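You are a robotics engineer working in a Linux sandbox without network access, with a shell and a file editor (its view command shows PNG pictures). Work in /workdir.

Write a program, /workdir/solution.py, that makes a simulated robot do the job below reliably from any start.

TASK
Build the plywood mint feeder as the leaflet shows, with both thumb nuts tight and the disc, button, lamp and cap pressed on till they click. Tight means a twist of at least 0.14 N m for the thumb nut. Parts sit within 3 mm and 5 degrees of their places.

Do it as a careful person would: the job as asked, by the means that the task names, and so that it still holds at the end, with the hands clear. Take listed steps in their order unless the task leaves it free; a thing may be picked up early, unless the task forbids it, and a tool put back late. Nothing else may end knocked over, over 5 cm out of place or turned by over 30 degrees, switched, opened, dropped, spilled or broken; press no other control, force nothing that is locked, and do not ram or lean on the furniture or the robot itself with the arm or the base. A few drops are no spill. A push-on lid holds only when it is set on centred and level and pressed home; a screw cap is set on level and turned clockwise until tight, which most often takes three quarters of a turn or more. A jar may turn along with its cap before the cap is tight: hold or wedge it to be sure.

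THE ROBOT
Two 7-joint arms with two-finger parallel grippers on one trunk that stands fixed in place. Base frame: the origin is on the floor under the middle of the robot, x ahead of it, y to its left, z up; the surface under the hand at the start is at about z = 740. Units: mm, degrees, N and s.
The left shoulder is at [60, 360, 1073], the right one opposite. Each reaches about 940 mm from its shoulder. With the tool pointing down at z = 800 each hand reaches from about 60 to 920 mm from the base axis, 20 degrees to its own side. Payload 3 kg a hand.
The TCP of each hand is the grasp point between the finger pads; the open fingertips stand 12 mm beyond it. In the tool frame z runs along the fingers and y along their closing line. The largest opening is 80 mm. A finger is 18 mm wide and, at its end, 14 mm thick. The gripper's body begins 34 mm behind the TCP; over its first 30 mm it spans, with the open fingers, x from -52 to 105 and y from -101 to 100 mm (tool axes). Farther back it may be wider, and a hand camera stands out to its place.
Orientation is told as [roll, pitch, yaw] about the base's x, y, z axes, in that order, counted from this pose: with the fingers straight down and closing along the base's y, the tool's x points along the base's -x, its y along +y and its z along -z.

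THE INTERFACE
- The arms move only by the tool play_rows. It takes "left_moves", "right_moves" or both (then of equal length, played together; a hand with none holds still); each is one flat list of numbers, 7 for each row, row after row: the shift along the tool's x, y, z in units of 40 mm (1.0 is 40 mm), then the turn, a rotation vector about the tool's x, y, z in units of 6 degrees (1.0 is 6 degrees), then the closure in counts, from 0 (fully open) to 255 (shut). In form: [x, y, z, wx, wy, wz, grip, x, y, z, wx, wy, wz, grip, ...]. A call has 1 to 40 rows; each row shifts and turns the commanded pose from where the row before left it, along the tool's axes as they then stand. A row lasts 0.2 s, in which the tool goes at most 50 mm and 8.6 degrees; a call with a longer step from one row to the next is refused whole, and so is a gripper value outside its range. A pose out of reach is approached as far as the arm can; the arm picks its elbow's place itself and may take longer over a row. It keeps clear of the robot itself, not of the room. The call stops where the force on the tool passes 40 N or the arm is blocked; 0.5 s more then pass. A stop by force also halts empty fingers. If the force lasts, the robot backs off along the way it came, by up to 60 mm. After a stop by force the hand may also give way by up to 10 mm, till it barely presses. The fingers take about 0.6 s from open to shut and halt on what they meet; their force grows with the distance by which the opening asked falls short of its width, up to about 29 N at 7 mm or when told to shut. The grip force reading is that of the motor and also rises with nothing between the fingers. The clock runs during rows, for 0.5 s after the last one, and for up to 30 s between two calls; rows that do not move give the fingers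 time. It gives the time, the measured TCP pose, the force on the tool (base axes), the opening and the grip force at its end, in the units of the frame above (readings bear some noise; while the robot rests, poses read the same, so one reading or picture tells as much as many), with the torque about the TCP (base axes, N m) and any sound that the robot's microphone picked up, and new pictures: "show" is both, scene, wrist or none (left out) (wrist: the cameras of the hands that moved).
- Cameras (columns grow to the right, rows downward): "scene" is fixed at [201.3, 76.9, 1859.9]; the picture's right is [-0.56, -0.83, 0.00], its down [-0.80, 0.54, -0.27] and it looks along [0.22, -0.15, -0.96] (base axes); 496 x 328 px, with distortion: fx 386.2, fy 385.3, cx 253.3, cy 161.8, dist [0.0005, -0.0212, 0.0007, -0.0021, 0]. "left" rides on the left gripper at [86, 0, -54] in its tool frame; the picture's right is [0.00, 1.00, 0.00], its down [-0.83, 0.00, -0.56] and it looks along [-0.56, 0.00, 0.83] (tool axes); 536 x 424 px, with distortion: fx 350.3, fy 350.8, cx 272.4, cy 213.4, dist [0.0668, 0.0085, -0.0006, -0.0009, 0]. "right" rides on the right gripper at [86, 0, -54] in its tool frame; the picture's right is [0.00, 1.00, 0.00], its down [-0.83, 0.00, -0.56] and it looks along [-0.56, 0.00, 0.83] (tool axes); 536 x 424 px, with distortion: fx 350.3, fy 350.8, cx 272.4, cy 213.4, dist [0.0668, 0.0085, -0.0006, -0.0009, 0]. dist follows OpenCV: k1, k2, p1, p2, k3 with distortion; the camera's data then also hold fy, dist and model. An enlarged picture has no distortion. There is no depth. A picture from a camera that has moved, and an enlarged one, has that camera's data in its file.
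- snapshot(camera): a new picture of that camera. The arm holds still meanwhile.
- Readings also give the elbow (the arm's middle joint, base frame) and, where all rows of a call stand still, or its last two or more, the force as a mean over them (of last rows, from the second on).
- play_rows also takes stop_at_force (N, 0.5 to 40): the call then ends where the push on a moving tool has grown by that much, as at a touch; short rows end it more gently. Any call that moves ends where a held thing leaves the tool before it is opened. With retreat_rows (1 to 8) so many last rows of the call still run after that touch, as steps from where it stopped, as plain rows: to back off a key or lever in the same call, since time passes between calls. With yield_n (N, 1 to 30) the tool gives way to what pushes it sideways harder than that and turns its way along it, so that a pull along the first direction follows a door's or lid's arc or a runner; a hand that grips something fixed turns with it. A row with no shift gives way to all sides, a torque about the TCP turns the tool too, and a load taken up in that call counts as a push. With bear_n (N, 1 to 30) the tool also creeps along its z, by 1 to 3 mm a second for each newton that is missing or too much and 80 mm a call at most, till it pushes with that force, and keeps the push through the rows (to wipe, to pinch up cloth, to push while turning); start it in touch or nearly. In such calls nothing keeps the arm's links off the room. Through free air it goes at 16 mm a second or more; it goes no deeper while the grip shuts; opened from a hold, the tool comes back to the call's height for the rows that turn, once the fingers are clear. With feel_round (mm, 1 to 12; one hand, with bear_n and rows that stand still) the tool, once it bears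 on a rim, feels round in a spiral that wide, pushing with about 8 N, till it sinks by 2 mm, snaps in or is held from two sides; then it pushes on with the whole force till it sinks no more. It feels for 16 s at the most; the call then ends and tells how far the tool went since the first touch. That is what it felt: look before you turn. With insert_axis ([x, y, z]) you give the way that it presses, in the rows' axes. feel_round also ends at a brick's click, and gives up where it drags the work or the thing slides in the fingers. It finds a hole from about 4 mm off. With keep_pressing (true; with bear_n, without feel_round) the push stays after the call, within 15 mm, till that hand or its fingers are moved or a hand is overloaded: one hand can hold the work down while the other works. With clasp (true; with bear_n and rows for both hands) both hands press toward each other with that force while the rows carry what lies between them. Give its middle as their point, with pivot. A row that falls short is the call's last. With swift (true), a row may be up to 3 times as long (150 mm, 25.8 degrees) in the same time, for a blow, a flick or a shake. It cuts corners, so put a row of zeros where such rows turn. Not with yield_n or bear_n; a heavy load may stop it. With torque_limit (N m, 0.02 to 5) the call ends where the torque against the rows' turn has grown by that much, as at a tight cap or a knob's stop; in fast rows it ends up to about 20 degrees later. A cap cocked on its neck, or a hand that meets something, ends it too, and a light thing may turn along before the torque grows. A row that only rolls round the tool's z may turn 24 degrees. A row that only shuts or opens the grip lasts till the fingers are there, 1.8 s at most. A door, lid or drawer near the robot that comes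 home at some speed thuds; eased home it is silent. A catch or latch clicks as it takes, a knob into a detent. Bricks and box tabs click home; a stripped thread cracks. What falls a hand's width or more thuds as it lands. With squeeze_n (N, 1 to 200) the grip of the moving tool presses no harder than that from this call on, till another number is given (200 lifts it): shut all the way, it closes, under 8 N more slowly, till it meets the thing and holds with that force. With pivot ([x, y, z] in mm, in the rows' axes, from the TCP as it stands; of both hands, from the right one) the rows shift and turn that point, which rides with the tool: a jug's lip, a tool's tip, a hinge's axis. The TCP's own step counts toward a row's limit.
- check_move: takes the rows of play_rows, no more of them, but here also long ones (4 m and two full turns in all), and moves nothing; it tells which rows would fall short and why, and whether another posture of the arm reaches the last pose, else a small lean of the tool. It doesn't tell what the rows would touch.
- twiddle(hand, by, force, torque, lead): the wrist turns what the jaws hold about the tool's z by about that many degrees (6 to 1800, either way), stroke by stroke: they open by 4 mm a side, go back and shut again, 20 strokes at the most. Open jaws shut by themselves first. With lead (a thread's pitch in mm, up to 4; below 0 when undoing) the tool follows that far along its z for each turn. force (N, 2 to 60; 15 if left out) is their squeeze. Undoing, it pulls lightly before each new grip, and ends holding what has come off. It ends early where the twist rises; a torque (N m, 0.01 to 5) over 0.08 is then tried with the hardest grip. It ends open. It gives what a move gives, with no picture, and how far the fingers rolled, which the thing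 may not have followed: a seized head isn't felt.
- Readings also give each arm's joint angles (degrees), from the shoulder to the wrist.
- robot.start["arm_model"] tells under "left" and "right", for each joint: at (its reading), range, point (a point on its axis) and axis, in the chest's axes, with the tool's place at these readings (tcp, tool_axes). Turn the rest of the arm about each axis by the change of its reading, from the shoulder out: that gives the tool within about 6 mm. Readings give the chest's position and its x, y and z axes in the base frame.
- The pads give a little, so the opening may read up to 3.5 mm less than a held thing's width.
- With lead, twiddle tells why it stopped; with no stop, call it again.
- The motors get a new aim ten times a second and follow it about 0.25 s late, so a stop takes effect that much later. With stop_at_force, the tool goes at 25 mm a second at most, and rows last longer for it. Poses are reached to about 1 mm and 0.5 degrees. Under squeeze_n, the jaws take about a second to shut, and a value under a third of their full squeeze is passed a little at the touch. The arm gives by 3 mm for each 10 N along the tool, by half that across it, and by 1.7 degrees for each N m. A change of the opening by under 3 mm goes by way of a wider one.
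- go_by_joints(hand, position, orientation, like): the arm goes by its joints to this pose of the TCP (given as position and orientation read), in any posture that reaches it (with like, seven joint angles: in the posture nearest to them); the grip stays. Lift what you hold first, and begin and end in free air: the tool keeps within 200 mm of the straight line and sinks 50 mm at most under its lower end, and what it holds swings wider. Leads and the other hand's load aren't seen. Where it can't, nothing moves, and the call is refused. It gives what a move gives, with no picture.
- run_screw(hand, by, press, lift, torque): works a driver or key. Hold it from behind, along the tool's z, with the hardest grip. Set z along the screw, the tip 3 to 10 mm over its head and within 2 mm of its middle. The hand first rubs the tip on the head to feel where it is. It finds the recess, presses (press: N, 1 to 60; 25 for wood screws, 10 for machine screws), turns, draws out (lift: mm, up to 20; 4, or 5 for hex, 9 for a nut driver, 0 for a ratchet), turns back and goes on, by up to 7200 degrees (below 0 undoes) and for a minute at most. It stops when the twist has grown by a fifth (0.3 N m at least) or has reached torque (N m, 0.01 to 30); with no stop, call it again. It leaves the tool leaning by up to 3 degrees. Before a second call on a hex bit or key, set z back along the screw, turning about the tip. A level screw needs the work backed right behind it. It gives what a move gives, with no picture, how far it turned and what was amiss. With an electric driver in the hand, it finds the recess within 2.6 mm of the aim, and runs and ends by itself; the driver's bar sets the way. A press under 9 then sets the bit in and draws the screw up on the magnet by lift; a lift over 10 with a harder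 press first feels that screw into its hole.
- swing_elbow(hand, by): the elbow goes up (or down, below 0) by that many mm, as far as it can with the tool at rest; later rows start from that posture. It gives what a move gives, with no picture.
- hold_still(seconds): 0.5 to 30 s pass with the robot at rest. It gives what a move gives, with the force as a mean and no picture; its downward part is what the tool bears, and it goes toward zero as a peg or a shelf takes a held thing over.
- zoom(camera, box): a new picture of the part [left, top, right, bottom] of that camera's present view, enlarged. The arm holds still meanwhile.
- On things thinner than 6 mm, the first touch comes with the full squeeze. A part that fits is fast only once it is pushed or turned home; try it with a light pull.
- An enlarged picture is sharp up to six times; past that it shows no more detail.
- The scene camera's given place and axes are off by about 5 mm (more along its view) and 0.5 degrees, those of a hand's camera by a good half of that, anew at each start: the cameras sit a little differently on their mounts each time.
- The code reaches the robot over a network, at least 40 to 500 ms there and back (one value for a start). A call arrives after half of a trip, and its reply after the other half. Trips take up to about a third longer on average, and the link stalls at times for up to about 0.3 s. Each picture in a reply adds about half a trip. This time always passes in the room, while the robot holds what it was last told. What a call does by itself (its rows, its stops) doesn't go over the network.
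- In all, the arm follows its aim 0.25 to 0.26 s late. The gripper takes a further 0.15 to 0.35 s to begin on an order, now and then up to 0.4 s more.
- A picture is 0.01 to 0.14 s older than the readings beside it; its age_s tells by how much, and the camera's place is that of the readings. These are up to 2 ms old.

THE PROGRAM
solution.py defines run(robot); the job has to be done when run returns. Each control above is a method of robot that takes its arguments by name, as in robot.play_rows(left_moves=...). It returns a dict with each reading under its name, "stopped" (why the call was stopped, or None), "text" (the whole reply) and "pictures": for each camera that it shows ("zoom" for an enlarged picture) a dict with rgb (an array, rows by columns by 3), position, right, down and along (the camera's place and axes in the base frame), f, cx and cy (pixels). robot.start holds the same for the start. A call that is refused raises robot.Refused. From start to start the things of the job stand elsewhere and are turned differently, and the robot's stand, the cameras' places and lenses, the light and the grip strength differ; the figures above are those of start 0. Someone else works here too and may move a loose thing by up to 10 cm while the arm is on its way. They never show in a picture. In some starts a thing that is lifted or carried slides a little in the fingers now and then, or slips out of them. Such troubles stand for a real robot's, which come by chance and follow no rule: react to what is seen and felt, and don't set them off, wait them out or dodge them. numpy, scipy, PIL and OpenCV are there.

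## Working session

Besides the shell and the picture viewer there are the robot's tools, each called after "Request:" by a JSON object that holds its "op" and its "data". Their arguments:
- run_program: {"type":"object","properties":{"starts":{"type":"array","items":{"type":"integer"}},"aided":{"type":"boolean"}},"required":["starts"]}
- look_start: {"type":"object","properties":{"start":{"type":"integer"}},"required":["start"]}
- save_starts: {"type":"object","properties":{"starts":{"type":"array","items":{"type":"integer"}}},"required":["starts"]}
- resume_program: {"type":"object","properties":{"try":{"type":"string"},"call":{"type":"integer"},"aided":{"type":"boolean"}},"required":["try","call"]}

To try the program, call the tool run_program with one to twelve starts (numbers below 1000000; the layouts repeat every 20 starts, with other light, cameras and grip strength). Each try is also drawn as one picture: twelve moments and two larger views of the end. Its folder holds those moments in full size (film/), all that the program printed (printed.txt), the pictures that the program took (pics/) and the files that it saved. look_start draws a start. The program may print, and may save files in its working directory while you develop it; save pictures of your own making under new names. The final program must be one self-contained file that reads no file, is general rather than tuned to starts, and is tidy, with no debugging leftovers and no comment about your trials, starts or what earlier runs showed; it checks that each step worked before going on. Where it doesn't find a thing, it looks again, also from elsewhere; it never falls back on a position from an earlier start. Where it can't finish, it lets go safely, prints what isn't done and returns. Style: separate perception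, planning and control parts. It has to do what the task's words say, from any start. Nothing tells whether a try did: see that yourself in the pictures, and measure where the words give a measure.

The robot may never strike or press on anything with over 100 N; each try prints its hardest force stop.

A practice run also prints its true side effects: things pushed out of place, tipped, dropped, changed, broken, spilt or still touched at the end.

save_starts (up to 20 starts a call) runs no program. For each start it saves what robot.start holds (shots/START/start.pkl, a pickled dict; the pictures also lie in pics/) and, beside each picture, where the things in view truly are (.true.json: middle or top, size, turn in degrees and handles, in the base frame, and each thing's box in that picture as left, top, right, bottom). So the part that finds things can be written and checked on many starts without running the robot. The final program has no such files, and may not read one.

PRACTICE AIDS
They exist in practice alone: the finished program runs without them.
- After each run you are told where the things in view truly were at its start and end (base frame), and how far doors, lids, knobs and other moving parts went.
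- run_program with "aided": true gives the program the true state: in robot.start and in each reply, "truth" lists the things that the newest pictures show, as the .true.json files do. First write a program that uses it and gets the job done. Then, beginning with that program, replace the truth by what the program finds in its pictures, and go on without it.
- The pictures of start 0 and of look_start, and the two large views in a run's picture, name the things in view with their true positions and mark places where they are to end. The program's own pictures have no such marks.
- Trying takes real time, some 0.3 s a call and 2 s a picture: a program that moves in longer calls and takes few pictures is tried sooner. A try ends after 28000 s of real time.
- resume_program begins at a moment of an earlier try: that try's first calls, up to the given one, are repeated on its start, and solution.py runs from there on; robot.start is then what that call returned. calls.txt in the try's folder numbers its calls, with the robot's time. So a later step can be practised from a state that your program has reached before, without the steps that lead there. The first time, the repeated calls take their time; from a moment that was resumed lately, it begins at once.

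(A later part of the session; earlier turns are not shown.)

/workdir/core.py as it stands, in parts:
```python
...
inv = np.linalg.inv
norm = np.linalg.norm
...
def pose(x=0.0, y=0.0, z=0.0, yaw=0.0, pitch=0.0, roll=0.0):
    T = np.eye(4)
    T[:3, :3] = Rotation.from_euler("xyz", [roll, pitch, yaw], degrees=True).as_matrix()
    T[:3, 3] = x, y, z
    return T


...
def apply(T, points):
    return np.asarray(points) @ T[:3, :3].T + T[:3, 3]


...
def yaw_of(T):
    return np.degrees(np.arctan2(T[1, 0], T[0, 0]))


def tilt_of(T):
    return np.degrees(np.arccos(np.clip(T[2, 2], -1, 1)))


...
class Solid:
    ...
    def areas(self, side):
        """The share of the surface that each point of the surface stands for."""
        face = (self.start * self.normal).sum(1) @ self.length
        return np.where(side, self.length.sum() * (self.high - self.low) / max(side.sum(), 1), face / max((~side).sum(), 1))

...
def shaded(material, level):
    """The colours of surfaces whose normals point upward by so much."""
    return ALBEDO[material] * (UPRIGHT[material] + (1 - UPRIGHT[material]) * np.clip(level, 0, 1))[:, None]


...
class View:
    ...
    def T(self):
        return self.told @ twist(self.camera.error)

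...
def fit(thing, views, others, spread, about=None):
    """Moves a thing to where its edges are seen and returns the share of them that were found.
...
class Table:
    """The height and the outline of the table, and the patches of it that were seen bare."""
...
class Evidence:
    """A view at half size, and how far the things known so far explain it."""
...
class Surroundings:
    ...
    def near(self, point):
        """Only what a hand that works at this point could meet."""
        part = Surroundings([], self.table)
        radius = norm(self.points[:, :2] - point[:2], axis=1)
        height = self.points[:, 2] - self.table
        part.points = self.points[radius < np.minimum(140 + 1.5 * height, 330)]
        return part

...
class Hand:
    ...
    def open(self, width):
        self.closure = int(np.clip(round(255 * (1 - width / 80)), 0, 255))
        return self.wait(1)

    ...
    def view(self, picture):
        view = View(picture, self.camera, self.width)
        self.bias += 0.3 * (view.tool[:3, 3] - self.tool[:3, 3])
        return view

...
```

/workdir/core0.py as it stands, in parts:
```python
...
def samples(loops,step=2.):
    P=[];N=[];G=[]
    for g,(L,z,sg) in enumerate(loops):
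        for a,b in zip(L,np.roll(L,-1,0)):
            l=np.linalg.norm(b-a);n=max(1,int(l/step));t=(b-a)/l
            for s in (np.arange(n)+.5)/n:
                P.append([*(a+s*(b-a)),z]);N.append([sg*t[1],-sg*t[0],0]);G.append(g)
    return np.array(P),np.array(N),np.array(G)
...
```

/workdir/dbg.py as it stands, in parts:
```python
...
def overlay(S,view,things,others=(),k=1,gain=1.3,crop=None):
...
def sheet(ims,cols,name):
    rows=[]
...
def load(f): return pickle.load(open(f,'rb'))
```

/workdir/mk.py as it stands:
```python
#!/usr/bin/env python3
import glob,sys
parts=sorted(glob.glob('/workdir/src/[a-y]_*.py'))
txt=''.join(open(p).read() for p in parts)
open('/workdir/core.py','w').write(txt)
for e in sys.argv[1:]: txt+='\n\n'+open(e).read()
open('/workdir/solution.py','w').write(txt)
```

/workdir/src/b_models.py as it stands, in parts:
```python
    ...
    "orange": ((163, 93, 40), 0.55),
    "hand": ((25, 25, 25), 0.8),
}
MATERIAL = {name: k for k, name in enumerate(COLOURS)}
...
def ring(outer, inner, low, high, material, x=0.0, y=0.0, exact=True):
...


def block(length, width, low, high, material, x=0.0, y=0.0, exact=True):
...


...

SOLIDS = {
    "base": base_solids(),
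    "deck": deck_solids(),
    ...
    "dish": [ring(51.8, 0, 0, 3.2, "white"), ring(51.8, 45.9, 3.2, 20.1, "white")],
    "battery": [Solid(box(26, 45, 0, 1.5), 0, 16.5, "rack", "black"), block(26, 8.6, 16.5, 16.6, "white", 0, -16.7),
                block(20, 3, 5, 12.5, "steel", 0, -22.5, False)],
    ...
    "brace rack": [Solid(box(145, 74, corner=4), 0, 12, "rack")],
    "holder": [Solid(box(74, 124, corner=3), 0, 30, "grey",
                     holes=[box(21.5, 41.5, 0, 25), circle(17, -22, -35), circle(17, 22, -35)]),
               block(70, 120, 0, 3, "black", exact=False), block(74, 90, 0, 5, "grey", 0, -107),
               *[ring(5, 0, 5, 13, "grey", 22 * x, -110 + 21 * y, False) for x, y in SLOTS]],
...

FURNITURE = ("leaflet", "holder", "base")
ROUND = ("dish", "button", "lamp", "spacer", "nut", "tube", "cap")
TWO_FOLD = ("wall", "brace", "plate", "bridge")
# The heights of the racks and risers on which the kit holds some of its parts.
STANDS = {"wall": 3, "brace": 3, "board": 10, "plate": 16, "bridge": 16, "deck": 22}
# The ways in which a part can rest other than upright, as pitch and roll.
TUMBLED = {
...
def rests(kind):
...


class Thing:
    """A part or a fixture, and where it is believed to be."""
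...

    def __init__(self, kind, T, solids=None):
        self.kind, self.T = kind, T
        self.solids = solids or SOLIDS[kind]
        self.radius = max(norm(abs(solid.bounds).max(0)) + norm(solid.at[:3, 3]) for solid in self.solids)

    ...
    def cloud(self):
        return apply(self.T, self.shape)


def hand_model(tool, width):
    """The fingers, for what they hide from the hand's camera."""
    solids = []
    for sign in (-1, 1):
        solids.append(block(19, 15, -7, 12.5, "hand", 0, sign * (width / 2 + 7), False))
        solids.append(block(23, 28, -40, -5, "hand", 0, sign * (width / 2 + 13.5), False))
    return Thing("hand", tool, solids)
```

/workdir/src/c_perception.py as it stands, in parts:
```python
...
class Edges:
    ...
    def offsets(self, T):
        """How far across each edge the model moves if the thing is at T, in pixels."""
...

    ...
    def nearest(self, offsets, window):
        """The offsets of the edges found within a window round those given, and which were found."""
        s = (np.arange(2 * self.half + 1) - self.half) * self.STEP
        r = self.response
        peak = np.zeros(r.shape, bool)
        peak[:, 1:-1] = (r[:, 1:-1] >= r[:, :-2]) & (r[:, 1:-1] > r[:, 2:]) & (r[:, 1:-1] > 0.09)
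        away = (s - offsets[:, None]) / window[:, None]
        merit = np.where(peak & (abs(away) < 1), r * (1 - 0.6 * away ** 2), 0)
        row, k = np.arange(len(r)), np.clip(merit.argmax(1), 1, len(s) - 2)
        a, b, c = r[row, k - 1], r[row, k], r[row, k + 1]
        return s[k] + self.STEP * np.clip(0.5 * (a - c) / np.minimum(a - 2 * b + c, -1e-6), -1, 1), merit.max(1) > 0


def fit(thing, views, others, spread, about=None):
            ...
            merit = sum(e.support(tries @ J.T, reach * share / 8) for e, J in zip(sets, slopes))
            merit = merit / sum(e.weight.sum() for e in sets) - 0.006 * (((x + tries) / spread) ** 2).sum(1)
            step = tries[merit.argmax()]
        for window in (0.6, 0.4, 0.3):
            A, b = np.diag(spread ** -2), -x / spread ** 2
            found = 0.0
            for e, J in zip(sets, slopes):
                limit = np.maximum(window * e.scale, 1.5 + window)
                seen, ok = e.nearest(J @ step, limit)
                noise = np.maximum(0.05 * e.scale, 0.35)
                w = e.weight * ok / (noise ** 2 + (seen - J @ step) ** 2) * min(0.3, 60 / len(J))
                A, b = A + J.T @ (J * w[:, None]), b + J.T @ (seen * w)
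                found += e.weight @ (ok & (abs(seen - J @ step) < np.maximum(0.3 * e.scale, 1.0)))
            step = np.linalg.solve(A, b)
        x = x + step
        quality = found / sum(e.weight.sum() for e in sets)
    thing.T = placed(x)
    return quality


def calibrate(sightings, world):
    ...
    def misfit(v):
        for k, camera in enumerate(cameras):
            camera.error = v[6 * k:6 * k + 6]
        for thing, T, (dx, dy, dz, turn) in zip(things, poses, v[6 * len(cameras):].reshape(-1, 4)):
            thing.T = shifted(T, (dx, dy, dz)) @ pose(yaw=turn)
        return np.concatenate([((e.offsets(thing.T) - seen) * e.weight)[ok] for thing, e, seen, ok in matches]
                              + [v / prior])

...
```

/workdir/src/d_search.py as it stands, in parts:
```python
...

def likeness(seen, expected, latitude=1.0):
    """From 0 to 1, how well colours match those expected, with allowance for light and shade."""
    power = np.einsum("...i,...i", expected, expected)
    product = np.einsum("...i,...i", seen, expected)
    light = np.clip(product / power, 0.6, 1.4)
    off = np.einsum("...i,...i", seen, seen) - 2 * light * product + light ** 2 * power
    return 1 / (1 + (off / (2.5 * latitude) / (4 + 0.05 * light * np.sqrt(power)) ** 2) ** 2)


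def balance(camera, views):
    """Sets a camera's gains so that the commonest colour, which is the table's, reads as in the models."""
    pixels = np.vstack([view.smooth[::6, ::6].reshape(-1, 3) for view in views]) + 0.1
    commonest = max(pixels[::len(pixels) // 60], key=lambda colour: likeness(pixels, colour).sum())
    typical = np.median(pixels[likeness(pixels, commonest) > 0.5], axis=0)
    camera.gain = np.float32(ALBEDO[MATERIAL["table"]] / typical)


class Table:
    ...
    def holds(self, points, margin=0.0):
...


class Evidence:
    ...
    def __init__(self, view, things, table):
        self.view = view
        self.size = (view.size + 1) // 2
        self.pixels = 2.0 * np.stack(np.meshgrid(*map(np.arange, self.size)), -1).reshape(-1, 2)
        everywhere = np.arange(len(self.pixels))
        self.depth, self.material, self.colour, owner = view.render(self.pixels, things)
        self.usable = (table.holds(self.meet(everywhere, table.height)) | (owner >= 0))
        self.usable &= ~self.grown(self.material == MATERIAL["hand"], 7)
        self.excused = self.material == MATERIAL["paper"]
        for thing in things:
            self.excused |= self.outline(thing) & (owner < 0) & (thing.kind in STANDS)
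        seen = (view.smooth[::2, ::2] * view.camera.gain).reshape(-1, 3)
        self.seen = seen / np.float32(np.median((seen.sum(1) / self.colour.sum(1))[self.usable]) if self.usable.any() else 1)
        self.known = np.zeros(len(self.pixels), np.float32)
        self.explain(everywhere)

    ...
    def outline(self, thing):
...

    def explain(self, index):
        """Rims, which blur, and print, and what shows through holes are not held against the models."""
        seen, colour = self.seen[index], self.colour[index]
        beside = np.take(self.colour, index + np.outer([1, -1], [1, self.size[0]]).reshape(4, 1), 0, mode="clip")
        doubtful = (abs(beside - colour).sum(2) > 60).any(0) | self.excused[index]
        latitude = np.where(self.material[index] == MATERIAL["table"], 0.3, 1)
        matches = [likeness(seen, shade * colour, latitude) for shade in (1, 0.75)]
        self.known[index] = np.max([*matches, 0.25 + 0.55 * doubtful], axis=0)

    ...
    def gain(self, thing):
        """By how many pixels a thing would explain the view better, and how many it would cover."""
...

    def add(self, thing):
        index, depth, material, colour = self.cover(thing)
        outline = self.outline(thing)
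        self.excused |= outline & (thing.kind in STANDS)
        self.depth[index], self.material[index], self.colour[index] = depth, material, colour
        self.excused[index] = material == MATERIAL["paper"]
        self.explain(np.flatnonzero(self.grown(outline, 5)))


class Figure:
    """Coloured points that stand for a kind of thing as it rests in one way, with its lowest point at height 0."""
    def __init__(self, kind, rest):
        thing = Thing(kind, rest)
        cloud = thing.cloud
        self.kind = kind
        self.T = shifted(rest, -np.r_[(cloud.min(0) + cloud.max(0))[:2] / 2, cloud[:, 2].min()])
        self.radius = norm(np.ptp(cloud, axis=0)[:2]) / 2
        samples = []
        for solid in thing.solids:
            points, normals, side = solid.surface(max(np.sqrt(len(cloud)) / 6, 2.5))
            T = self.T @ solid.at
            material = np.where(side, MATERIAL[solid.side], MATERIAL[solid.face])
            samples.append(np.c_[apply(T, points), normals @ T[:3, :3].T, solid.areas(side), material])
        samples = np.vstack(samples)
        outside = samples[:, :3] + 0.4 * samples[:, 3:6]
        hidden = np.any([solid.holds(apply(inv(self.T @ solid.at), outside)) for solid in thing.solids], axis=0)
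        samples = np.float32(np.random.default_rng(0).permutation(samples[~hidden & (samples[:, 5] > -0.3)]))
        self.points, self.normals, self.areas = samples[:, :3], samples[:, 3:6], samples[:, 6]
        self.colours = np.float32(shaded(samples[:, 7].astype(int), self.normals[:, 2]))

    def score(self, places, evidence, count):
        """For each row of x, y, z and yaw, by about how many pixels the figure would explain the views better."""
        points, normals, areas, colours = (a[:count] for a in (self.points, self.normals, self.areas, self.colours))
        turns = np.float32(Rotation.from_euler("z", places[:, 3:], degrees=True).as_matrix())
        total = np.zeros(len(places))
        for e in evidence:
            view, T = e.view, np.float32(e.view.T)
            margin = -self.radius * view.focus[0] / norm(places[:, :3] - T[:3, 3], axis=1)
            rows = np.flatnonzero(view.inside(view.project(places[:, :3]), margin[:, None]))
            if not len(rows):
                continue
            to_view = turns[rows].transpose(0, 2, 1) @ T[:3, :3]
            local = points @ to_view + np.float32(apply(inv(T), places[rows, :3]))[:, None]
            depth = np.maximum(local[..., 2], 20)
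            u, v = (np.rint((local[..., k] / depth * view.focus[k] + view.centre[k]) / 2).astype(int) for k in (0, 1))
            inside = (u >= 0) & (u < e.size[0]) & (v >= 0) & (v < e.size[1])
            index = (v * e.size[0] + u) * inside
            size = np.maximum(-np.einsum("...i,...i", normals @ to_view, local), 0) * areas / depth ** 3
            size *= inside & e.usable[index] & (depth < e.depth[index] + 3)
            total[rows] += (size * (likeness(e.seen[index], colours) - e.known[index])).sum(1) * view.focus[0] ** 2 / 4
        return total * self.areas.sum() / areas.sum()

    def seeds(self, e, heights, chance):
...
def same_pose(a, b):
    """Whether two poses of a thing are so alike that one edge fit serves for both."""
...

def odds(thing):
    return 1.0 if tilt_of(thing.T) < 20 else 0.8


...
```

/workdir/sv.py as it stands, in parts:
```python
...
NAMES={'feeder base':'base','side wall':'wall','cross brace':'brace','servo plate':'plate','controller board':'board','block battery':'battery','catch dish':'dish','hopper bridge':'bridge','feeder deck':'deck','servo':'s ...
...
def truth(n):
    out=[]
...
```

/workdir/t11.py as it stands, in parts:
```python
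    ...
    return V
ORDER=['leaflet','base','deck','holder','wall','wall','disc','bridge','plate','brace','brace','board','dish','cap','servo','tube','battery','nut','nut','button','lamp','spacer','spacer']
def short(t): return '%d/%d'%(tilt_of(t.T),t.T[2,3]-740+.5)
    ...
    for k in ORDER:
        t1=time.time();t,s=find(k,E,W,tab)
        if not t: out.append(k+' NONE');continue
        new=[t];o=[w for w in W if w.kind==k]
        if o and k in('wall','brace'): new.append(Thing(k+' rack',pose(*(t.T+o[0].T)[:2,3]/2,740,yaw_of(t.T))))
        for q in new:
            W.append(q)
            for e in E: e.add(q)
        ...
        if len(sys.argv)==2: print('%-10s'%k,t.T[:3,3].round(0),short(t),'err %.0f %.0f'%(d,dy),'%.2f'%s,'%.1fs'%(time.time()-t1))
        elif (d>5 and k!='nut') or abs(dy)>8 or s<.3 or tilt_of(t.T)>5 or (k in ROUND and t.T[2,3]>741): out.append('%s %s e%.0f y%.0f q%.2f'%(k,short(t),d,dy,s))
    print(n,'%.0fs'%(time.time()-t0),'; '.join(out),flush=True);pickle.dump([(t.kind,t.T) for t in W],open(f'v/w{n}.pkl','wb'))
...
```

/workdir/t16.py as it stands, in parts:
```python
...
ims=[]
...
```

View /workdir/v/a.png

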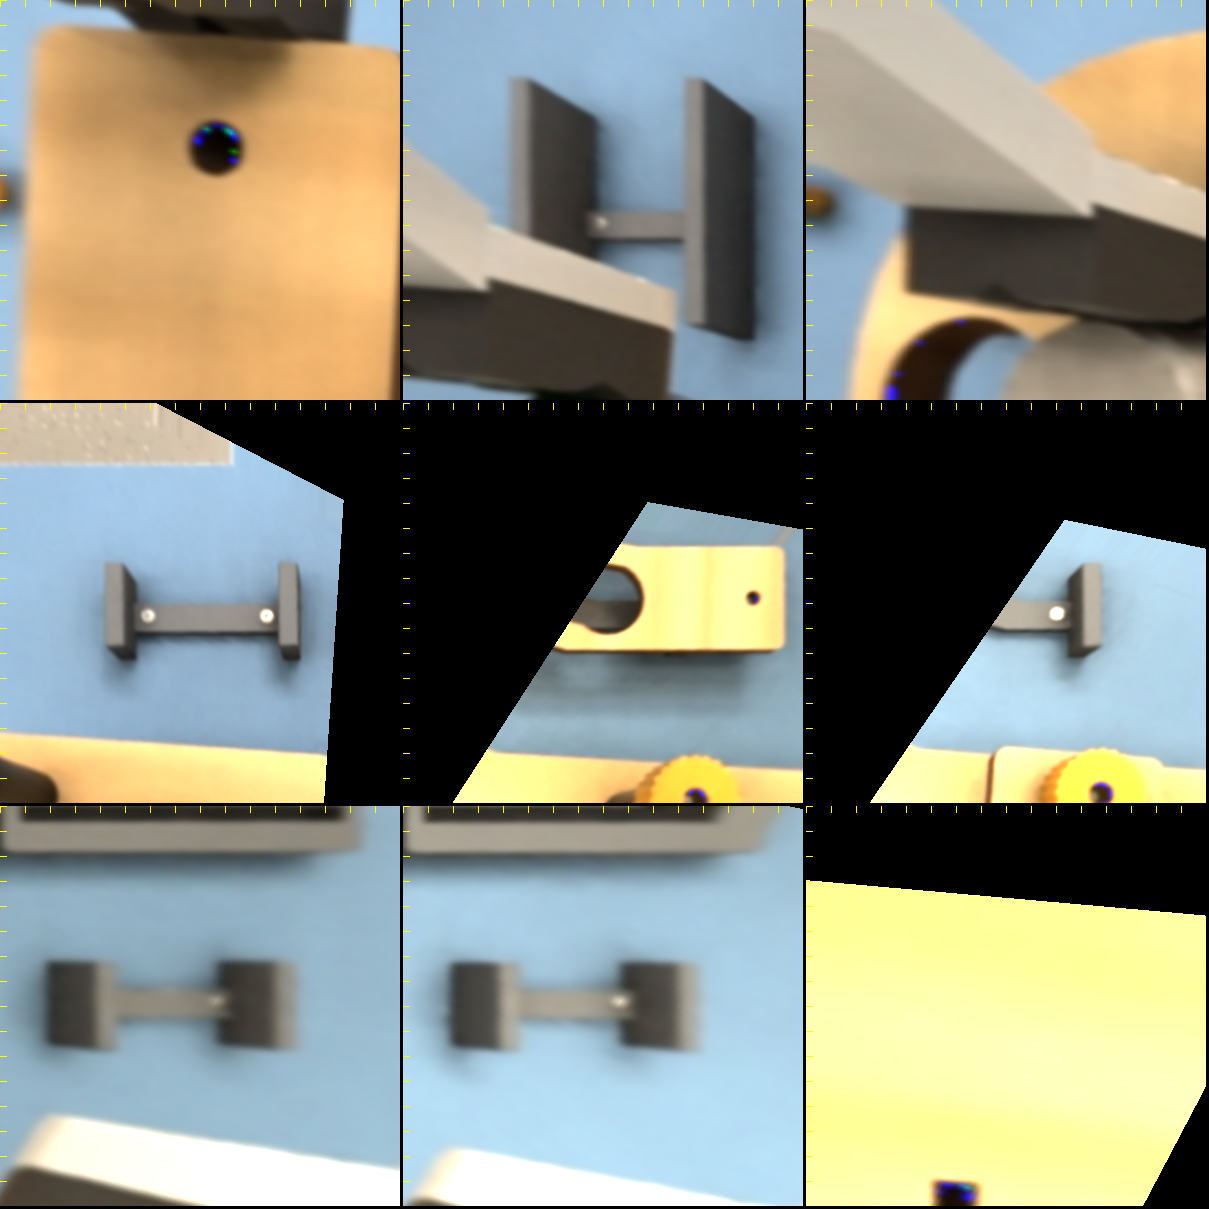

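```bash
cd /workdir && df -h . | tail -1 && python3 - <<'E'
import re
p='src/b_models.py';s=open(p).read()
s=s.replace('''    "hand": ((25, 25, 25), 0.8),
''','''    "shade": ((30, 34, 40), 0.8),
    "hand": ((25, 25, 25), 0.8),
''')
s=s.replace('''SOLIDS = {
''','''def riser_solids(spacing, length, height):
    return [block(spacing - 8, 12, 0, 4, "grey"),
            *[block(8, length, 0, height, "grey", sign * spacing / 2) for sign in (-1, 1)],
            *[ring(6, 0, 4, 4.5, "steel", sign * (spacing / 2 - 10), exact=False) for sign in (-1, 1)]]


SOLIDS = {
''')
s=s.replace('''block(70, 120, 0, 3, "black", exact=False), block(74''','''block(70, 120, 0, 1, "shade", exact=False), block(74''')
s=s.replace('''    "holder": [''','''    "board riser": riser_solids(36, 34, 10),
    "plate riser": riser_solids(70, 34, 16),
    "deck riser": riser_solids(70, 100, 22),
    "holder": [''')
s=s.replace('''FURNITURE = ("leaflet", "holder", "base")''','''FURNITURE = ("leaflet", "holder", "base", "board riser")''')
s=s.replace('''TWO_FOLD = ("wall", "brace", "plate", "bridge")''','''TWO_FOLD = ("wall", "brace", "plate", "bridge", "board riser")''')
s=s.replace('''# The ways in which''','''# The riser under each flat part, and how it is turned against the part.
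RISERS = {"board": ("board riser", 0), "plate": ("plate riser", 0), "bridge": ("plate riser", 90),
          "deck": ("deck riser", 0)}
# The ways in which''')
s=s.replace('''    def __init__(self, kind, T, solids=None):
        self.kind, self.T = kind, T
''','''    def __init__(self, kind, T, solids=None):
        self.kind, self.T = kind, T
''')
s=s.replace('''        return apply(self.T, self.shape)
''','''        return apply(self.T, self.shape)

    @property
    def middle(self):
        cloud = self.cloud
        return (cloud.min(0) + cloud.max(0)) / 2

    @property
    def upright(self):
        return tilt_of(self.T) < 20
''')
open(p,'w').write(s)

p='src/d_search.py';s=open(p).read()
s=s.replace('''        self.excused = self.material == MATERIAL["paper"]
''','''        self.excused = np.isin(self.material, PATTERNED)
''').replace('''        self.excused[index] = material == MATERIAL["paper"]
''','''        self.excused[index] = np.isin(material, PATTERNED)
''').replace('''def likeness(''','''PATTERNED = [MATERIAL["paper"], MATERIAL["shade"]]


def likeness(''')
s=s.replace('''        self.colours = np.float32(shaded(samples[:, 7].astype(int), self.normals[:, 2]))
''','''        self.colours = np.float32(shaded(samples[:, 7].astype(int), self.normals[:, 2]))
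        self.area = self.areas @ np.maximum(self.normals[:, 2], 0.15)

    def share(self, gain, covered):
        """The part of the figure that the views bear out; a figure that hardly shows gets little."""
        return gain / (covered + self.area / 12)
''')
s=s.replace('''by about how many pixels the figure would explain the views better."""''','''about how much of the views the figure would explain."""''')
s=s.replace('''        total = np.zeros(len(places))
''','''        gain, covered = np.zeros((2, len(places)))
''')
s=s.replace('''            size *= inside & e.usable[index] & (depth < e.depth[index] + 3)
            total[rows] += (size * (likeness(e.seen[index], colours) - e.known[index])).sum(1) * view.focus[0] ** 2 / 4
        return total * self.areas.sum() / areas.sum()
''','''            size *= (inside & e.usable[index] & (depth < e.depth[index] + 3)) * view.focus[0] ** 2 / 4
            gain[rows] += (size * (likeness(e.seen[index], colours) - e.known[index])).sum(1)
            covered[rows] += size.sum(1)
        scale = self.areas.sum() / areas.sum()
        return self.area * self.share(gain * scale, covered * scale)
''')
a=s.index('def odds(')
s=s[:a]+'''def floors(kind, upright, table):
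    """The heights at which a thing rests on the table or on its stand."""
    if not upright or kind not in STANDS:
        return table.height + np.zeros(1)
    return table.height + np.array([0, STANDS[kind]] if kind in RISERS else [STANDS[kind]])


class Finding:
    """A pose that the search proposes, and how well the views bear it out."""

    def __init__(self, figure, thing, score):
        self.figure, self.thing = figure, thing
        self.odds = 1.0 if thing.upright else 0.75
        self.merit, self.match = score * self.odds, 0.0

    def refine(self, evidence, world, table):
        """Fits the thing to the edges in the views that show most of it."""
        thing = self.thing
        views = [e.view for e in sorted(evidence, key=lambda e: -(e.outline(thing) & e.usable).sum())[:3]]
        loose, turn = 1.5 + thing.radius / 50, 1.5 + 100 / thing.radius
        levels = floors(thing.kind, thing.upright, table)
        if len(levels) > 1 and thing.T[2, 3] < levels[1] + 1:
            fit(thing, views, world, (loose, loose, 8, 0, 0, turn))
            thing.T[2, 3] = levels[abs(levels - thing.T[2, 3]).argmin()]
        quality = fit(thing, views, world, (loose, loose, 0.5, 0, 0, turn))
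        share = self.figure.share(*sum(e.gain(thing) for e in evidence))
        self.merit = self.figure.area * share * (0.1 + quality) ** 2 * self.odds
        self.match = min(quality, 2 * share)
        return self

    def rival(self, evidence):
        """The likeliest pose among those that are merely turned on the spot."""
        middle = pose(*self.thing.middle)
        turned = [Thing(self.thing.kind, middle @ pose(yaw=turn) @ inv(middle) @ self.thing.T)
                  for turn in (range(20, 360, 20) if self.thing.kind == "disc" else [180])]
        return Finding(self.figure, max(turned, key=lambda thing: sum(e.gain(thing)[0] for e in evidence)), 0)


def search(kind, evidence, world, table, near, reach, height):
    """The likeliest poses of a thing that rests on the table, on its stand, on a known thing or at a given height."""
    tops = {round(thing.T[2, 3] + solid.high) for thing in world if tilt_of(thing.T) < 3
            for solid in thing.solids if solid.at[2, 2] == 1} if kind not in FURNITURE and not height else ()
    ground = cKDTree(np.vstack([np.zeros((1, 3))] + [thing.cloud for thing in world]))
    found = []
    for k, rest in enumerate(rests(kind)):
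        levels = [height] if height else floors(kind, k == 0, table)

        def allowed(places):
            borne = np.isin(places[:, 2], levels) | (ground.query(places[:, :3], distance_upper_bound=4)[0] < 4)
            return borne & (norm(places[:, :2] - near[:2], axis=1) < reach) & table.holds(places)

        figure, own = Figure(kind, rest), []
        heights = np.r_[np.repeat(levels, 1 + len(tops) // 6), list(tops)]
        for score, thing in sorted(figure.search(evidence, heights, allowed), key=lambda pair: -pair[0]):
            if not any(same_pose(thing, other.thing) for other in own):
                own.append(Finding(figure, thing, score * 0.9 ** len(own)))
        found += own
    return sorted(found, key=lambda finding: -finding.merit)


def find(kind, evidence, world, table, near=np.zeros(2), reach=np.inf, height=None):
    """The best supported pose of a thing of this kind, and how well it matches the views."""
    found = search(kind, evidence, world, table, near, reach, height)
    if not found:
        return None, 0.0
    short = [finding for finding in found if finding.merit > 0.5 * found[0].merit]
    short = short[:3 if short[0].figure.radius > 40 else 6]
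    best = max((finding.refine(evidence, world, table) for finding in short), key=lambda finding: finding.merit)
    if kind not in TWO_FOLD and not (kind in ROUND and abs(best.thing.T[2, 2]) > 0.9):
        best = max(best, best.rival(evidence).refine(evidence, world, table), key=lambda finding: finding.merit)
    return best.thing, best.match
'''
open(p,'w').write(s)

s=open('t11.py').read()
s=s.replace("'board','dish'","'board','board riser','dish'")
s=s.replace("        t1=time.time();t,s=find(k,E,W,tab)\n","        if any(w.kind==k for w in W) and k=='board riser': continue\n        t1=time.time();t,s=find(k,E,W,tab)\n")
s=s.replace("        for q in new:\n","        if k in RISERS and t.T[2,3]>745: new.append(Thing(RISERS[k][0],pose(*t.T[:2,3],740,yaw_of(t.T)+RISERS[k][1])))\n        for q in new:\n")
s=s.replace("or s<.3 or","or s<.5 or")
open('t11.py','w').write(s)
E
python3 mk.py && (python3 t11.py 20 21 22 23 24 25 26 27 28 29 > o1.txt & python3 t11.py 30 31 32 33 34 35 36 37 38 39 > o2.txt; wait; cat o1.txt o2.txt)
```

```text
/dev/vda        252G  2.0G   80G   3% /
20 52s 
21 60s dish 179/21 e1 y0 q0.95; servo 89/10 e3 y0 q0.81; button 0/13 e0 y0 q0.23
22 60s leaflet 0/0 e-1 y0 q0.39; brace 0/3 e0 y-0 q0.43; battery 0/0 e2 y0 q0.43; spacer 0/0 e1 y0 q0.50
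23 52s 
24 55s spacer 89/6 e521 y0 q0.20
25 61s lamp 85/8 e-1 y0 q0.65
26 56s cap 0/0 e-1 y0 q0.35; lamp 84/8 e-1 y0 q0.82
27 55s brace 0/3 e7 y0 q0.45; battery 0/0 e594 y-5 q0.26
28 49s base 0/0 e0 y-180 q0.89; dish 179/20 e1 y0 q0.93; cap 0/0 e-1 y0 q0.33
29 52s servo 89/10 e1 y0 q0.74
30 57s brace 0/5 e2 y-0 q0.49; button 0/0 e1 y0 q0.29
31 52s dish 180/20 e1 y0 q0.95
32 59s brace 0/3 e9 y-0 q0.83; servo 0/1 e3 y0 q0.27; spacer 0/0 e1 y0 q0.49
33 50s 
34 61s cap 180/12 e-1 y0 q0.09; battery 0/0 e632 y-118 q0.27; nut 90/10 e-1 y0 q0.54
35 61s button 0/5 e0 y0 q0.66
36 58s button 0/0 e1 y0 q0.42
37 55s servo 0/2 e1 y-0 q0.34; battery 0/0 e1 y1 q0.29; button 0/0 e1 y0 q0.36
38 49s battery 0/0 e1 y1 q0.49; button 0/0 e0 y0 q0.47; lamp 85/10 e-1 y0 q0.17; spacer 89/6 e293 y0 q0.13
39 49s leaflet 0/0 e-1 y0 q0.45; battery 90/13 e615 y0 q0.24; nut 0/5 e-1 y0 q0.76
```

```bash
cd /workdir && python3 t16.py 24:spacer 27:battery 34:battery 39:battery && cat > t18.py <<'E'
from t11 import *
n=int(sys.argv[1]);k=sys.argv[2];V=views(n);tab=Table(V,740.);W=[]
for a,T in dbg.load(f'v/w{n}.pkl'):
    if a==k and (len(sys.argv)<4 or any(w.kind==k for w in W)): break
    W.append(Thing(a,T))
E=[Evidence(v,W,tab) for v in V]
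print([o['centre']+[o['tilt'],o['yaw']] for o in truth(n) if NAMES.get(o['name'])==k])
for f in search(k,E,W,tab,np.zeros(2),np.inf,None)[:9]:
    m=f.merit;f.refine(E,W,tab);print(f.thing.middle,short(f.thing),'%.0f'%yaw_of(f.thing.T),'%.0f -> %.0f match %.2f'%(m,f.merit,f.match),sum(e.gain(f.thing) for e in E),'area %.0f'%f.figure.area)
E
python3 t18.py 28 base & python3 t18.py 21 dish; wait; python3 t18.py 27 battery > o1.txt & python3 t18.py 24 spacer 2; wait; cat o1.txt
```

```text
[[658.0, 61.0, 750.0, 0, -171.0]]
[ 855.86 -142.96  750.19] 0/0 -84 1264 -> 55 match 0.12 [482.15 908.  ] area 2684
[ 845.41 -148.18  750.14] 0/0 139 1107 -> 25 match 0.05 [ 535.38 1031.  ] area 2684
[ 855.   -131.65  750.11] 180/20 101 1077 -> 31 match 0.07 [552.62 906.  ] area 3002
[851.85 -72.9  750.02] 0/0 14 987 -> 44 match 0.10 [348.81 646.  ] area 2684
[ 839.25 -147.13  749.94] 179/20 16 964 -> 23 match 0.05 [ 642.45 1111.  ] area 3002
[[497.0, -112.0, 751.0, 0, 108.0]]
[ 497.29 -111.92  751.14] 0/0 108 20237 -> 18881 match 0.87 [14501.78 20656.  ] area 32517
[ 497.35 -112.03  751.26] 0/0 -72 18187 -> 18998 match 0.88 [14320.74 20661.  ] area 32517
[ 400.27 -342.51  750.89] 0/0 21 7963 -> 178 match 0.05 [ 3970.18 13963.  ] area 32517
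[[476.0, -371.0, 757.0, 0, 163.0], [436.0, -451.0, 752.0, 0, 45.0]]
[376.31 140.56 746.42] 90/6 2 61 -> 11 match 0.13 [ 6.38 57.  ] area 526
[410.88 287.69 750.43] 90/10 -162 40 -> 3 match 0.09 [ 6.14 93.  ] area 526
[407.57 294.   752.52] 0/0 -76 40 -> 7 match 0.11 [ 6.44 94.  ] area 326
[408.81 296.35 746.44] 90/6 -1 35 -> 4 match 0.09 [  7.51 131.  ] area 526
[380.56 131.65 746.45] 89/6 5 31 -> 15 match 0.22 [10.45 50.  ] area 526
[377.96 142.65 752.49] 0/0 88 22 -> -0 match -0.01 [-0.27 27.  ] area 326
[ 325.08 -269.61  752.5 ] 0/0 -1 19 -> 0 match 0.00 [0.34 8.  ] area 326
[[481.0, 419.0, 749.0, 0, 127.0]]
[479.64 417.47 748.63] 0/0 127 376 -> 369 match 0.49 [180.34 586.  ] area 1808
[947.34  38.82 748.3 ] 0/0 1 147 -> 2 match 0.02 [ 14.52 105.  ] area 1808
[945.59  19.98 748.43] 0/0 87 128 -> 8 match 0.13 [ 28.17 204.  ] area 1808
[475.68 426.54 753.01] 89/13 46 127 -> -12 match -0.20 [-40.8 302. ] area 1311
[931.39  53.76 753.  ] 89/13 -90 124 -> 1 match 0.00 [ 8.64 34.  ] area 1311
[ 858.74 -204.37  748.29] 0/0 96 110 -> 6 match 0.12 [13.32 47.  ] area 1808
[482.54 414.78 752.9 ] 89/13 97 105 -> 23 match 0.16 [ 45.38 468.  ] area 1311
[943.05  58.19 752.99] 90/13 -108 92 -> 4 match 0.13 [10.91 41.  ] area 1311
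[ 861.03 -191.24  748.28] 0/0 83 89 -> 6 match 0.11 [15.2 51. ] area 1808
```

View /workdir/v/a.png

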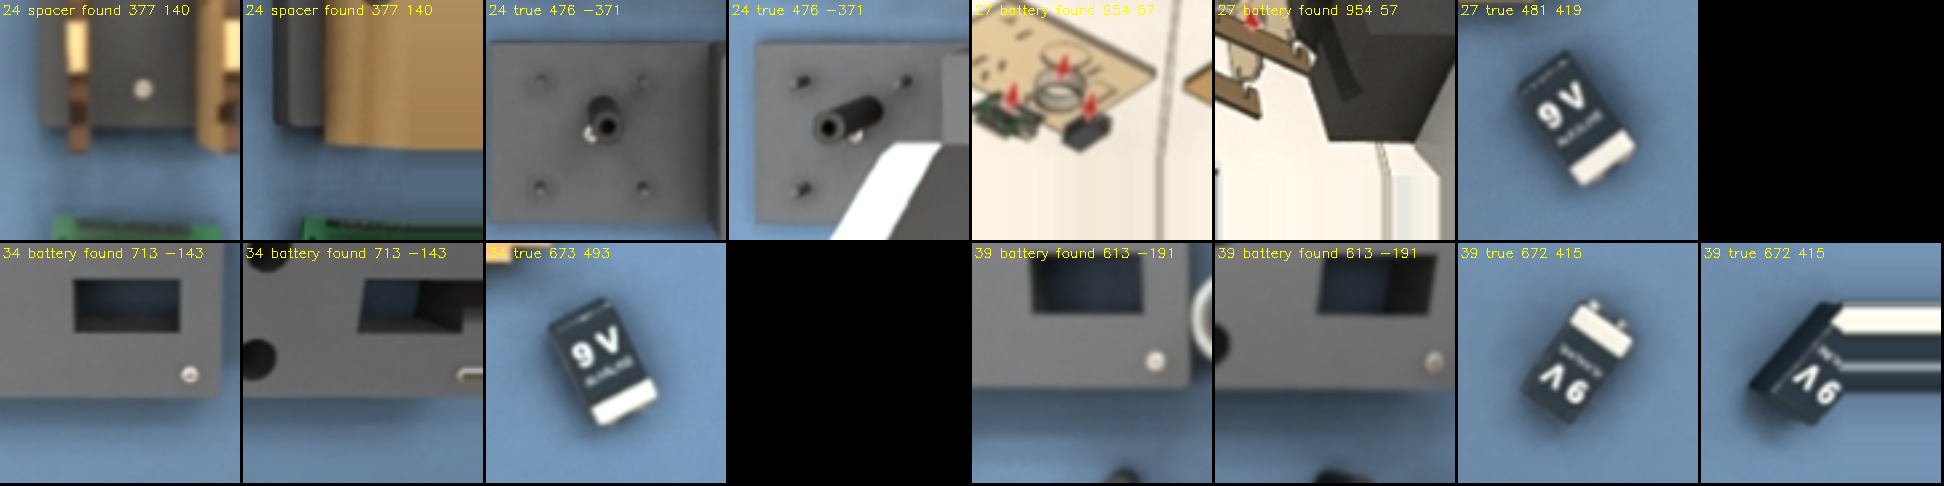

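```bash
cd /workdir && python3 - <<'E'
p='src/b_models.py';s=open(p).read()
s=s.replace('''    "shade": (''','''    "slate": ((36, 44, 52), 0.5),
    "shade": (''').replace('''0, 16.5, "rack", "black")''','''0, 16.5, "slate")''')
open(p,'w').write(s)
p='src/d_search.py';s=open(p).read()
a=s.index('    light = np.clip(product');b=s.index('def balance')
s=s[:a]+'''    light = np.maximum(product / power, 0.05)
    hue = (np.einsum("...i,...i", seen, seen) - product ** 2 / power) / (4 + 0.05 * light * np.sqrt(power)) ** 2
    return 1 / (1 + (hue / (2.5 * latitude) + (np.log(light) / 0.5) ** 2) ** 2)


'''+s[b:]
s=s.replace('''        matches = [likeness(seen, shade * colour, latitude) for shade in (1, 0.75)]
        self.known[index] = np.max([*matches, 0.25 + 0.55 * doubtful], axis=0)''','''        shadow = likeness(seen, 0.65 * colour, latitude) * np.where(self.material[index] == MATERIAL["grey"], 0.6, 0.9)
        self.known[index] = np.max([likeness(seen, colour, latitude), shadow, 0.25 + 0.55 * doubtful], axis=0)''')
s=s.replace('''        self.odds = 1.0 if thing.upright else 0.75
''','''        self.odds = 1.0 if thing.upright else 0.75 if thing.T[2, 2] > -0.5 else 0.45
''')
open(p,'w').write(s)
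p='src/c_perception.py';s=open(p).read()
s=s.replace('''        """The offsets of the edges found within a window round those given, and which were found."""''','''        """The offsets of the edges found within a window round those given, and how clear each is, from 0 to 1."""''')
s=s.replace('''        return s[k] + self.STEP * np.clip(0.5 * (a - c) / np.minimum(a - 2 * b + c, -1e-6), -1, 1), merit.max(1) > 0''','''        between = np.clip(0.5 * (a - c) / np.minimum(a - 2 * b + c, -1e-6), -1, 1)
        return s[k] + self.STEP * between, np.minimum(b / 0.22, 1) * (merit.max(1) > 0)''')
s=s.replace('''                seen, ok = e.nearest(J @ step, limit)''','''                seen, clear = e.nearest(J @ step, limit)''').replace("w = e.weight * ok / (","w = e.weight * clear / (").replace("found += e.weight @ (ok & (abs(seen - J @ step) < np.maximum(0.3 * e.scale, 1.0)))","found += e.weight @ (clear * (abs(seen - J @ step) < np.maximum(0.3 * e.scale, 1.0)))")
s=s.replace('''        return np.concatenate([((e.offsets(thing.T) - seen) * e.weight)[ok] for thing, e, seen, ok in matches]
                              + [v / prior])''','''        return np.concatenate([((e.offsets(thing.T) - seen) * e.weight * clear)[clear > 0]
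                               for thing, e, seen, clear in matches] + [v / prior])''')
open(p,'w').write(s)
E
python3 mk.py; python3 t18.py 28 base & python3 t18.py 24 spacer 2 > o1.txt; wait; cat o1.txt; python3 - <<'E'
import sys;sys.argv=['x']
from t11 import *
n=21;V=views(n);tab=Table(V,740.);W=[Thing(a,T) for a,T in dbg.load(f'v/w{n}.pkl')]
E=[Evidence(v,W,tab) for v in V];ims=[]
for e in E[:4]:
    ims.append(cv2.resize(dbg.overlay(core,e.view,W[:1]),tuple(e.size)))
for e in E[:4]:
    k=(e.known*255).astype(np.uint8).reshape(e.size[::-1]);im=np.dstack([k,k,k]);im[~e.usable.reshape(e.size[::-1])]=(120,0,0);ims.append(im)
dbg.sheet([cv2.resize(i,None,fx=1.5,fy=1.5) for i in ims],4,'v/a.png')
E
```

```text
[[497.0, -112.0, 751.0, 0, 108.0]]
[ 497.31 -111.97  751.08] 0/0 108 19791 -> 17761 match 0.85 [14148.85 20658.  ] area 32517
[ 497.35 -112.    751.26] 0/0 -72 17770 -> 17971 match 0.86 [13932.81 20662.  ] area 32517
[ 385.57 -348.84  752.37] 0/1 90 12117 -> 3640 match 0.42 [ 6521.47 12806.  ] area 32517
[[476.0, -371.0, 757.0, 0, 163.0], [436.0, -451.0, 752.0, 0, 45.0]]
[408.85 309.19 746.43] 89/6 -0 128 -> 21 match 0.40 [ 39.19 151.  ] area 526
[408.41 309.26 751.38] 90/11 180 115 -> 17 match 0.37 [ 38.83 161.  ] area 526
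[ 476.34 -370.53  752.54] 0/0 59 75 -> 45 match 0.44 [21.5 71. ] area 326
[414.73 299.38 751.42] 89/11 -105 68 -> 4 match 0.14 [ 26.13 117.  ] area 526
[407.66 302.8  752.47] 0/0 -61 62 -> 18 match 0.33 [ 21.4 102. ] area 326
```

View /workdir/v/a.png

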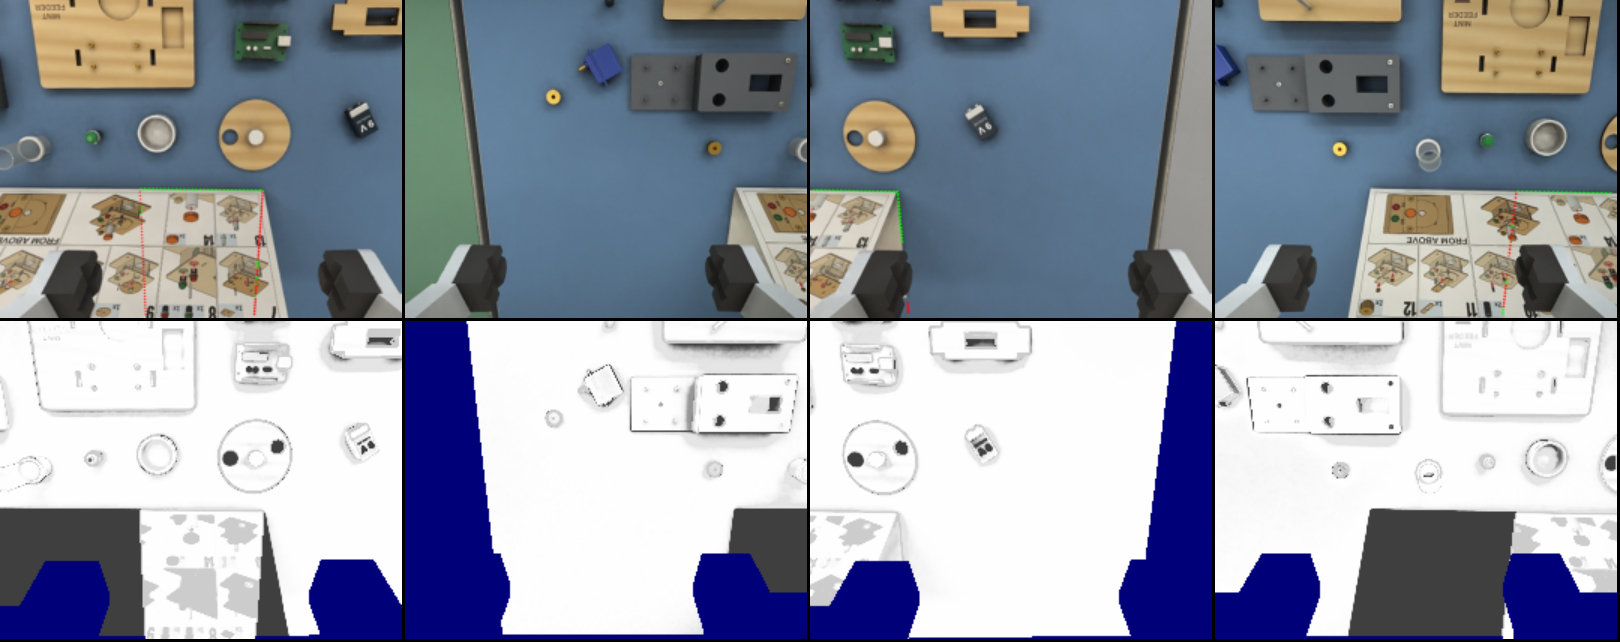

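```bash
cd /workdir && head -12 runs/007_start20/calls.txt | cut -c1-200; python3 - <<'E'
import dbg
st=dbg.load('shots/0/start.pkl')
print([k for k in st]);print(st['arm_model']['left'].keys() if isinstance(st['arm_model']['left'],dict) else 0); print(str(st['arm_model']['left'])[:900]); print(str(st['arm_model']['right'])[-700:])
import glob
for n in range(20):
    s=dbg.load(f'shots/{n}/start.pkl');print(n,s['left_position'],s['left_orientation'],s['right_position'],s['right_orientation'],s['chest position'])
E
```

```text
1 1.8 s play_rows
2 4.9 s play_rows
3 7.6 s play_rows
4 10.7 s play_rows
['stopped', 'text', 'clock', 'left_position', 'left_orientation', 'left_contact_force', 'left_moment', 'left_width', 'left_gripper_force', 'left_joint angles', 'left_elbow', 'right_position', 'right_orientation', 'right_contact_force', 'right_moment', 'right_width', 'right_gripper_force', 'right_joint angles', 'right_elbow', 'chest position', 'chest axes', 'pictures', 'arm_model']
dict_keys(['at', 'range', 'point', 'axis', 'slides', 'tcp', 'tool_axes'])
{'at': [13.84, 10.61, 4.68, 108.09, -0.98, 61.33, 18.93], 'range': [[-164.0, 164.0], [-99.0, 99.0], [-164.0, 164.0], [6.0, 174.0], [-164.0, 164.0], [-33.0, 179.0], [-209.0, 119.0]], 'point': [[60.0, 360.0, 0.0], [60.0, 360.0, 0.0], [116.5, 346.1, 310.6], [193.4, 320.2, 295.4], [550.0, 199.5, 183.6], [550.0, 199.5, 183.6], [633.3, 171.0, 76.6]], 'axis': [[0.0, 0.0, -1.0], [0.2392, 0.971, 0.0], [-0.1788, 0.044, -0.9829], [0.3162, 0.9486, -0.015], [-0.8301, 0.2843, 0.4798], [0.3241, 0.946, 0.0], [0.0, 0.0, 1.0]], 'slides': [False, False, False, False, False, False, False], 'tcp': [633.3, 171.0, -23.4], 'tool_axes': [[-1.0, -0.0004, 0.0], [-0.0004, 1.0, 0.0], [0.0, 0.0, -1.0]]}
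{'at': [3.12, -13.38, 4.21, 140.42, 1.22, 52.93, 6.46], 'range': [[-164.0, 164.0], [-99.0, 99.0], [-164.0, 164.0], [6.0, 174.0], [-164.0, 164.0], [-33.0, 179.0], [-209.0, 119.0]], 'point': [[60.0, -360.0, 0.0], [60.0, -360.0, 0.0], [-13.0, -364.0, 307.4], [66.6, -353.6, 326.5], [420.2, -311.7, 160.8], [420.2, -311.7, 160.8], [507.7, -301.7, 53.8]], 'axis': [[0.0, 0.0, 1.0], [-0.0544, 0.9985, 0.0], [-0.2311, -0.0126, 0.9729], [-0.1255, 0.9919, -0.017], [0.7928, 0.09, -0.6027], [-0.1128, 0.9936, 0.0], [0.0001, 0.0, -1.0]], 'slides': [False, False, False, False, False, False, False], 'tcp': [507.7, -301.7, -46.2], 'tool_axes': [[-1.0, -0.0003, 0.0], [-0.0003, 1.0, 0.0], [0.0001, 0.0, -1.0]]}
0 [633.1, 171.4, 1049.6] [0.0, 0.0, 0.0] [507.8, -301.5, 1026.8] [0.0, 0.0, 0.0] [0.1, 0.2, 1073.1]
1 [584.9, 324.0, 1045.9] [0.0, 0.0, 0.0] [628.9, -194.1, 1050.5] [0.0, 0.0, 0.0] [-0.0, 0.2, 1073.1]
2 [623.5, 192.9, 988.8] [0.0, 0.0, 0.0] [452.8, -341.1, 980.1] [0.0, 0.0, 0.0] [-0.0, -0.0, 1073.2]
3 [607.9, 174.1, 1086.7] [0.0, 0.0, 0.0] [512.0, -259.2, 1010.6] [0.0, 0.0, 0.0] [0.0, -0.1, 1073.0]
4 [637.6, 137.4, 1008.6] [0.0, 0.0, 0.0] [488.9, -398.1, 1022.7] [0.0, 0.0, 0.0] [0.2, -0.0, 1073.1]
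5 [490.9, 167.7, 1028.1] [0.0, 0.0, 0.0] [604.6, -243.9, 980.1] [0.0, 0.0, 0.0] [0.0, 0.1, 1073.1]
6 [482.0, 56.0, 1029.3] [0.0, 0.0, 0.0] [474.7, -340.5, 1020.1] [0.0, 0.0, 0.0] [0.0, 0.1, 1073.1]
7 [547.0, 260.9, 1018.8] [0.0, 0.0, 0.0] [519.7, -255.5, 1075.6] [0.0, 0.0, 0.0] [-0.0, -0.1, 1072.9]
8 [519.4, 22.3, 1063.6] [0.0, 0.0, 0.0] [543.5, -398.0, 987.9] [0.0, 0.0, 0.0] [-0.0, 0.2, 1073.0]
9 [623.1, 259.5, 1038.1] [0.0, 0.0, 0.0] [537.2, -224.7, 1024.1] [0.0, 0.0, 0.0] [-0.1, -0.1, 1073.1]
10 [530.6, 259.6, 1018.1] [0.0, 0.0, 0.1] [540.3, -280.5, 1023.1] [0.0, 0.0, 0.0] [0.0, -0.1, 1072.9]
11 [597.3, -5.4, 1054.9] [0.0, 0.0, 0.0] [543.5, -436.1, 1081.9] [0.0, 0.0, 0.1] [0.0, 0.3, 1073.1]
12 [482.0, 54.6, 1032.1] [0.0, 0.0, 0.0] [442.7, -413.7, 1059.0] [0.0, 0.0, 0.0] [0.1, -0.2, 1073.0]
13 [502.4, 141.8, 1003.5] [0.0, 0.0, 0.0] [514.5, -284.0, 1038.3] [0.0, 0.0, 0.0] [-0.0, -0.3, 1073.0]
14 [458.1, 258.1, 1088.4] [0.0, 0.0, 0.0] [599.4, -125.9, 992.2] [0.0, 0.0, 0.0] [-0.1, -0.1, 1073.1]
15 [517.2, 265.1, 992.2] [0.0, 0.0, 0.0] [528.3, -131.1, 1039.4] [0.0, 0.0, 0.0] [0.1, 0.2, 1073.2]
16 [479.3, 74.8, 1037.3] [0.0, 0.0, 0.0] [493.2, -353.3, 1036.1] [0.0, 0.0, 0.0] [-0.2, -0.1, 1072.9]
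17 [531.9, 262.1, 1057.4] [0.0, 0.0, 0.0] [516.5, -132.9, 1018.4] [0.0, 0.0, 0.1] [0.0, 0.0, 1073.1]
18 [499.5, 153.4, 1087.3] [0.0, 0.0, 0.0] [584.8, -278.1, 984.3] [0.0, 0.0, 0.0] [-0.1, 0.0, 1072.9]
19 [661.6, 224.6, 1054.0] [0.0, 0.0, 0.1] [480.4, -203.3, 1068.1] [0.0, 0.0, 0.0] [-0.0, 0.1, 1073.0]
```

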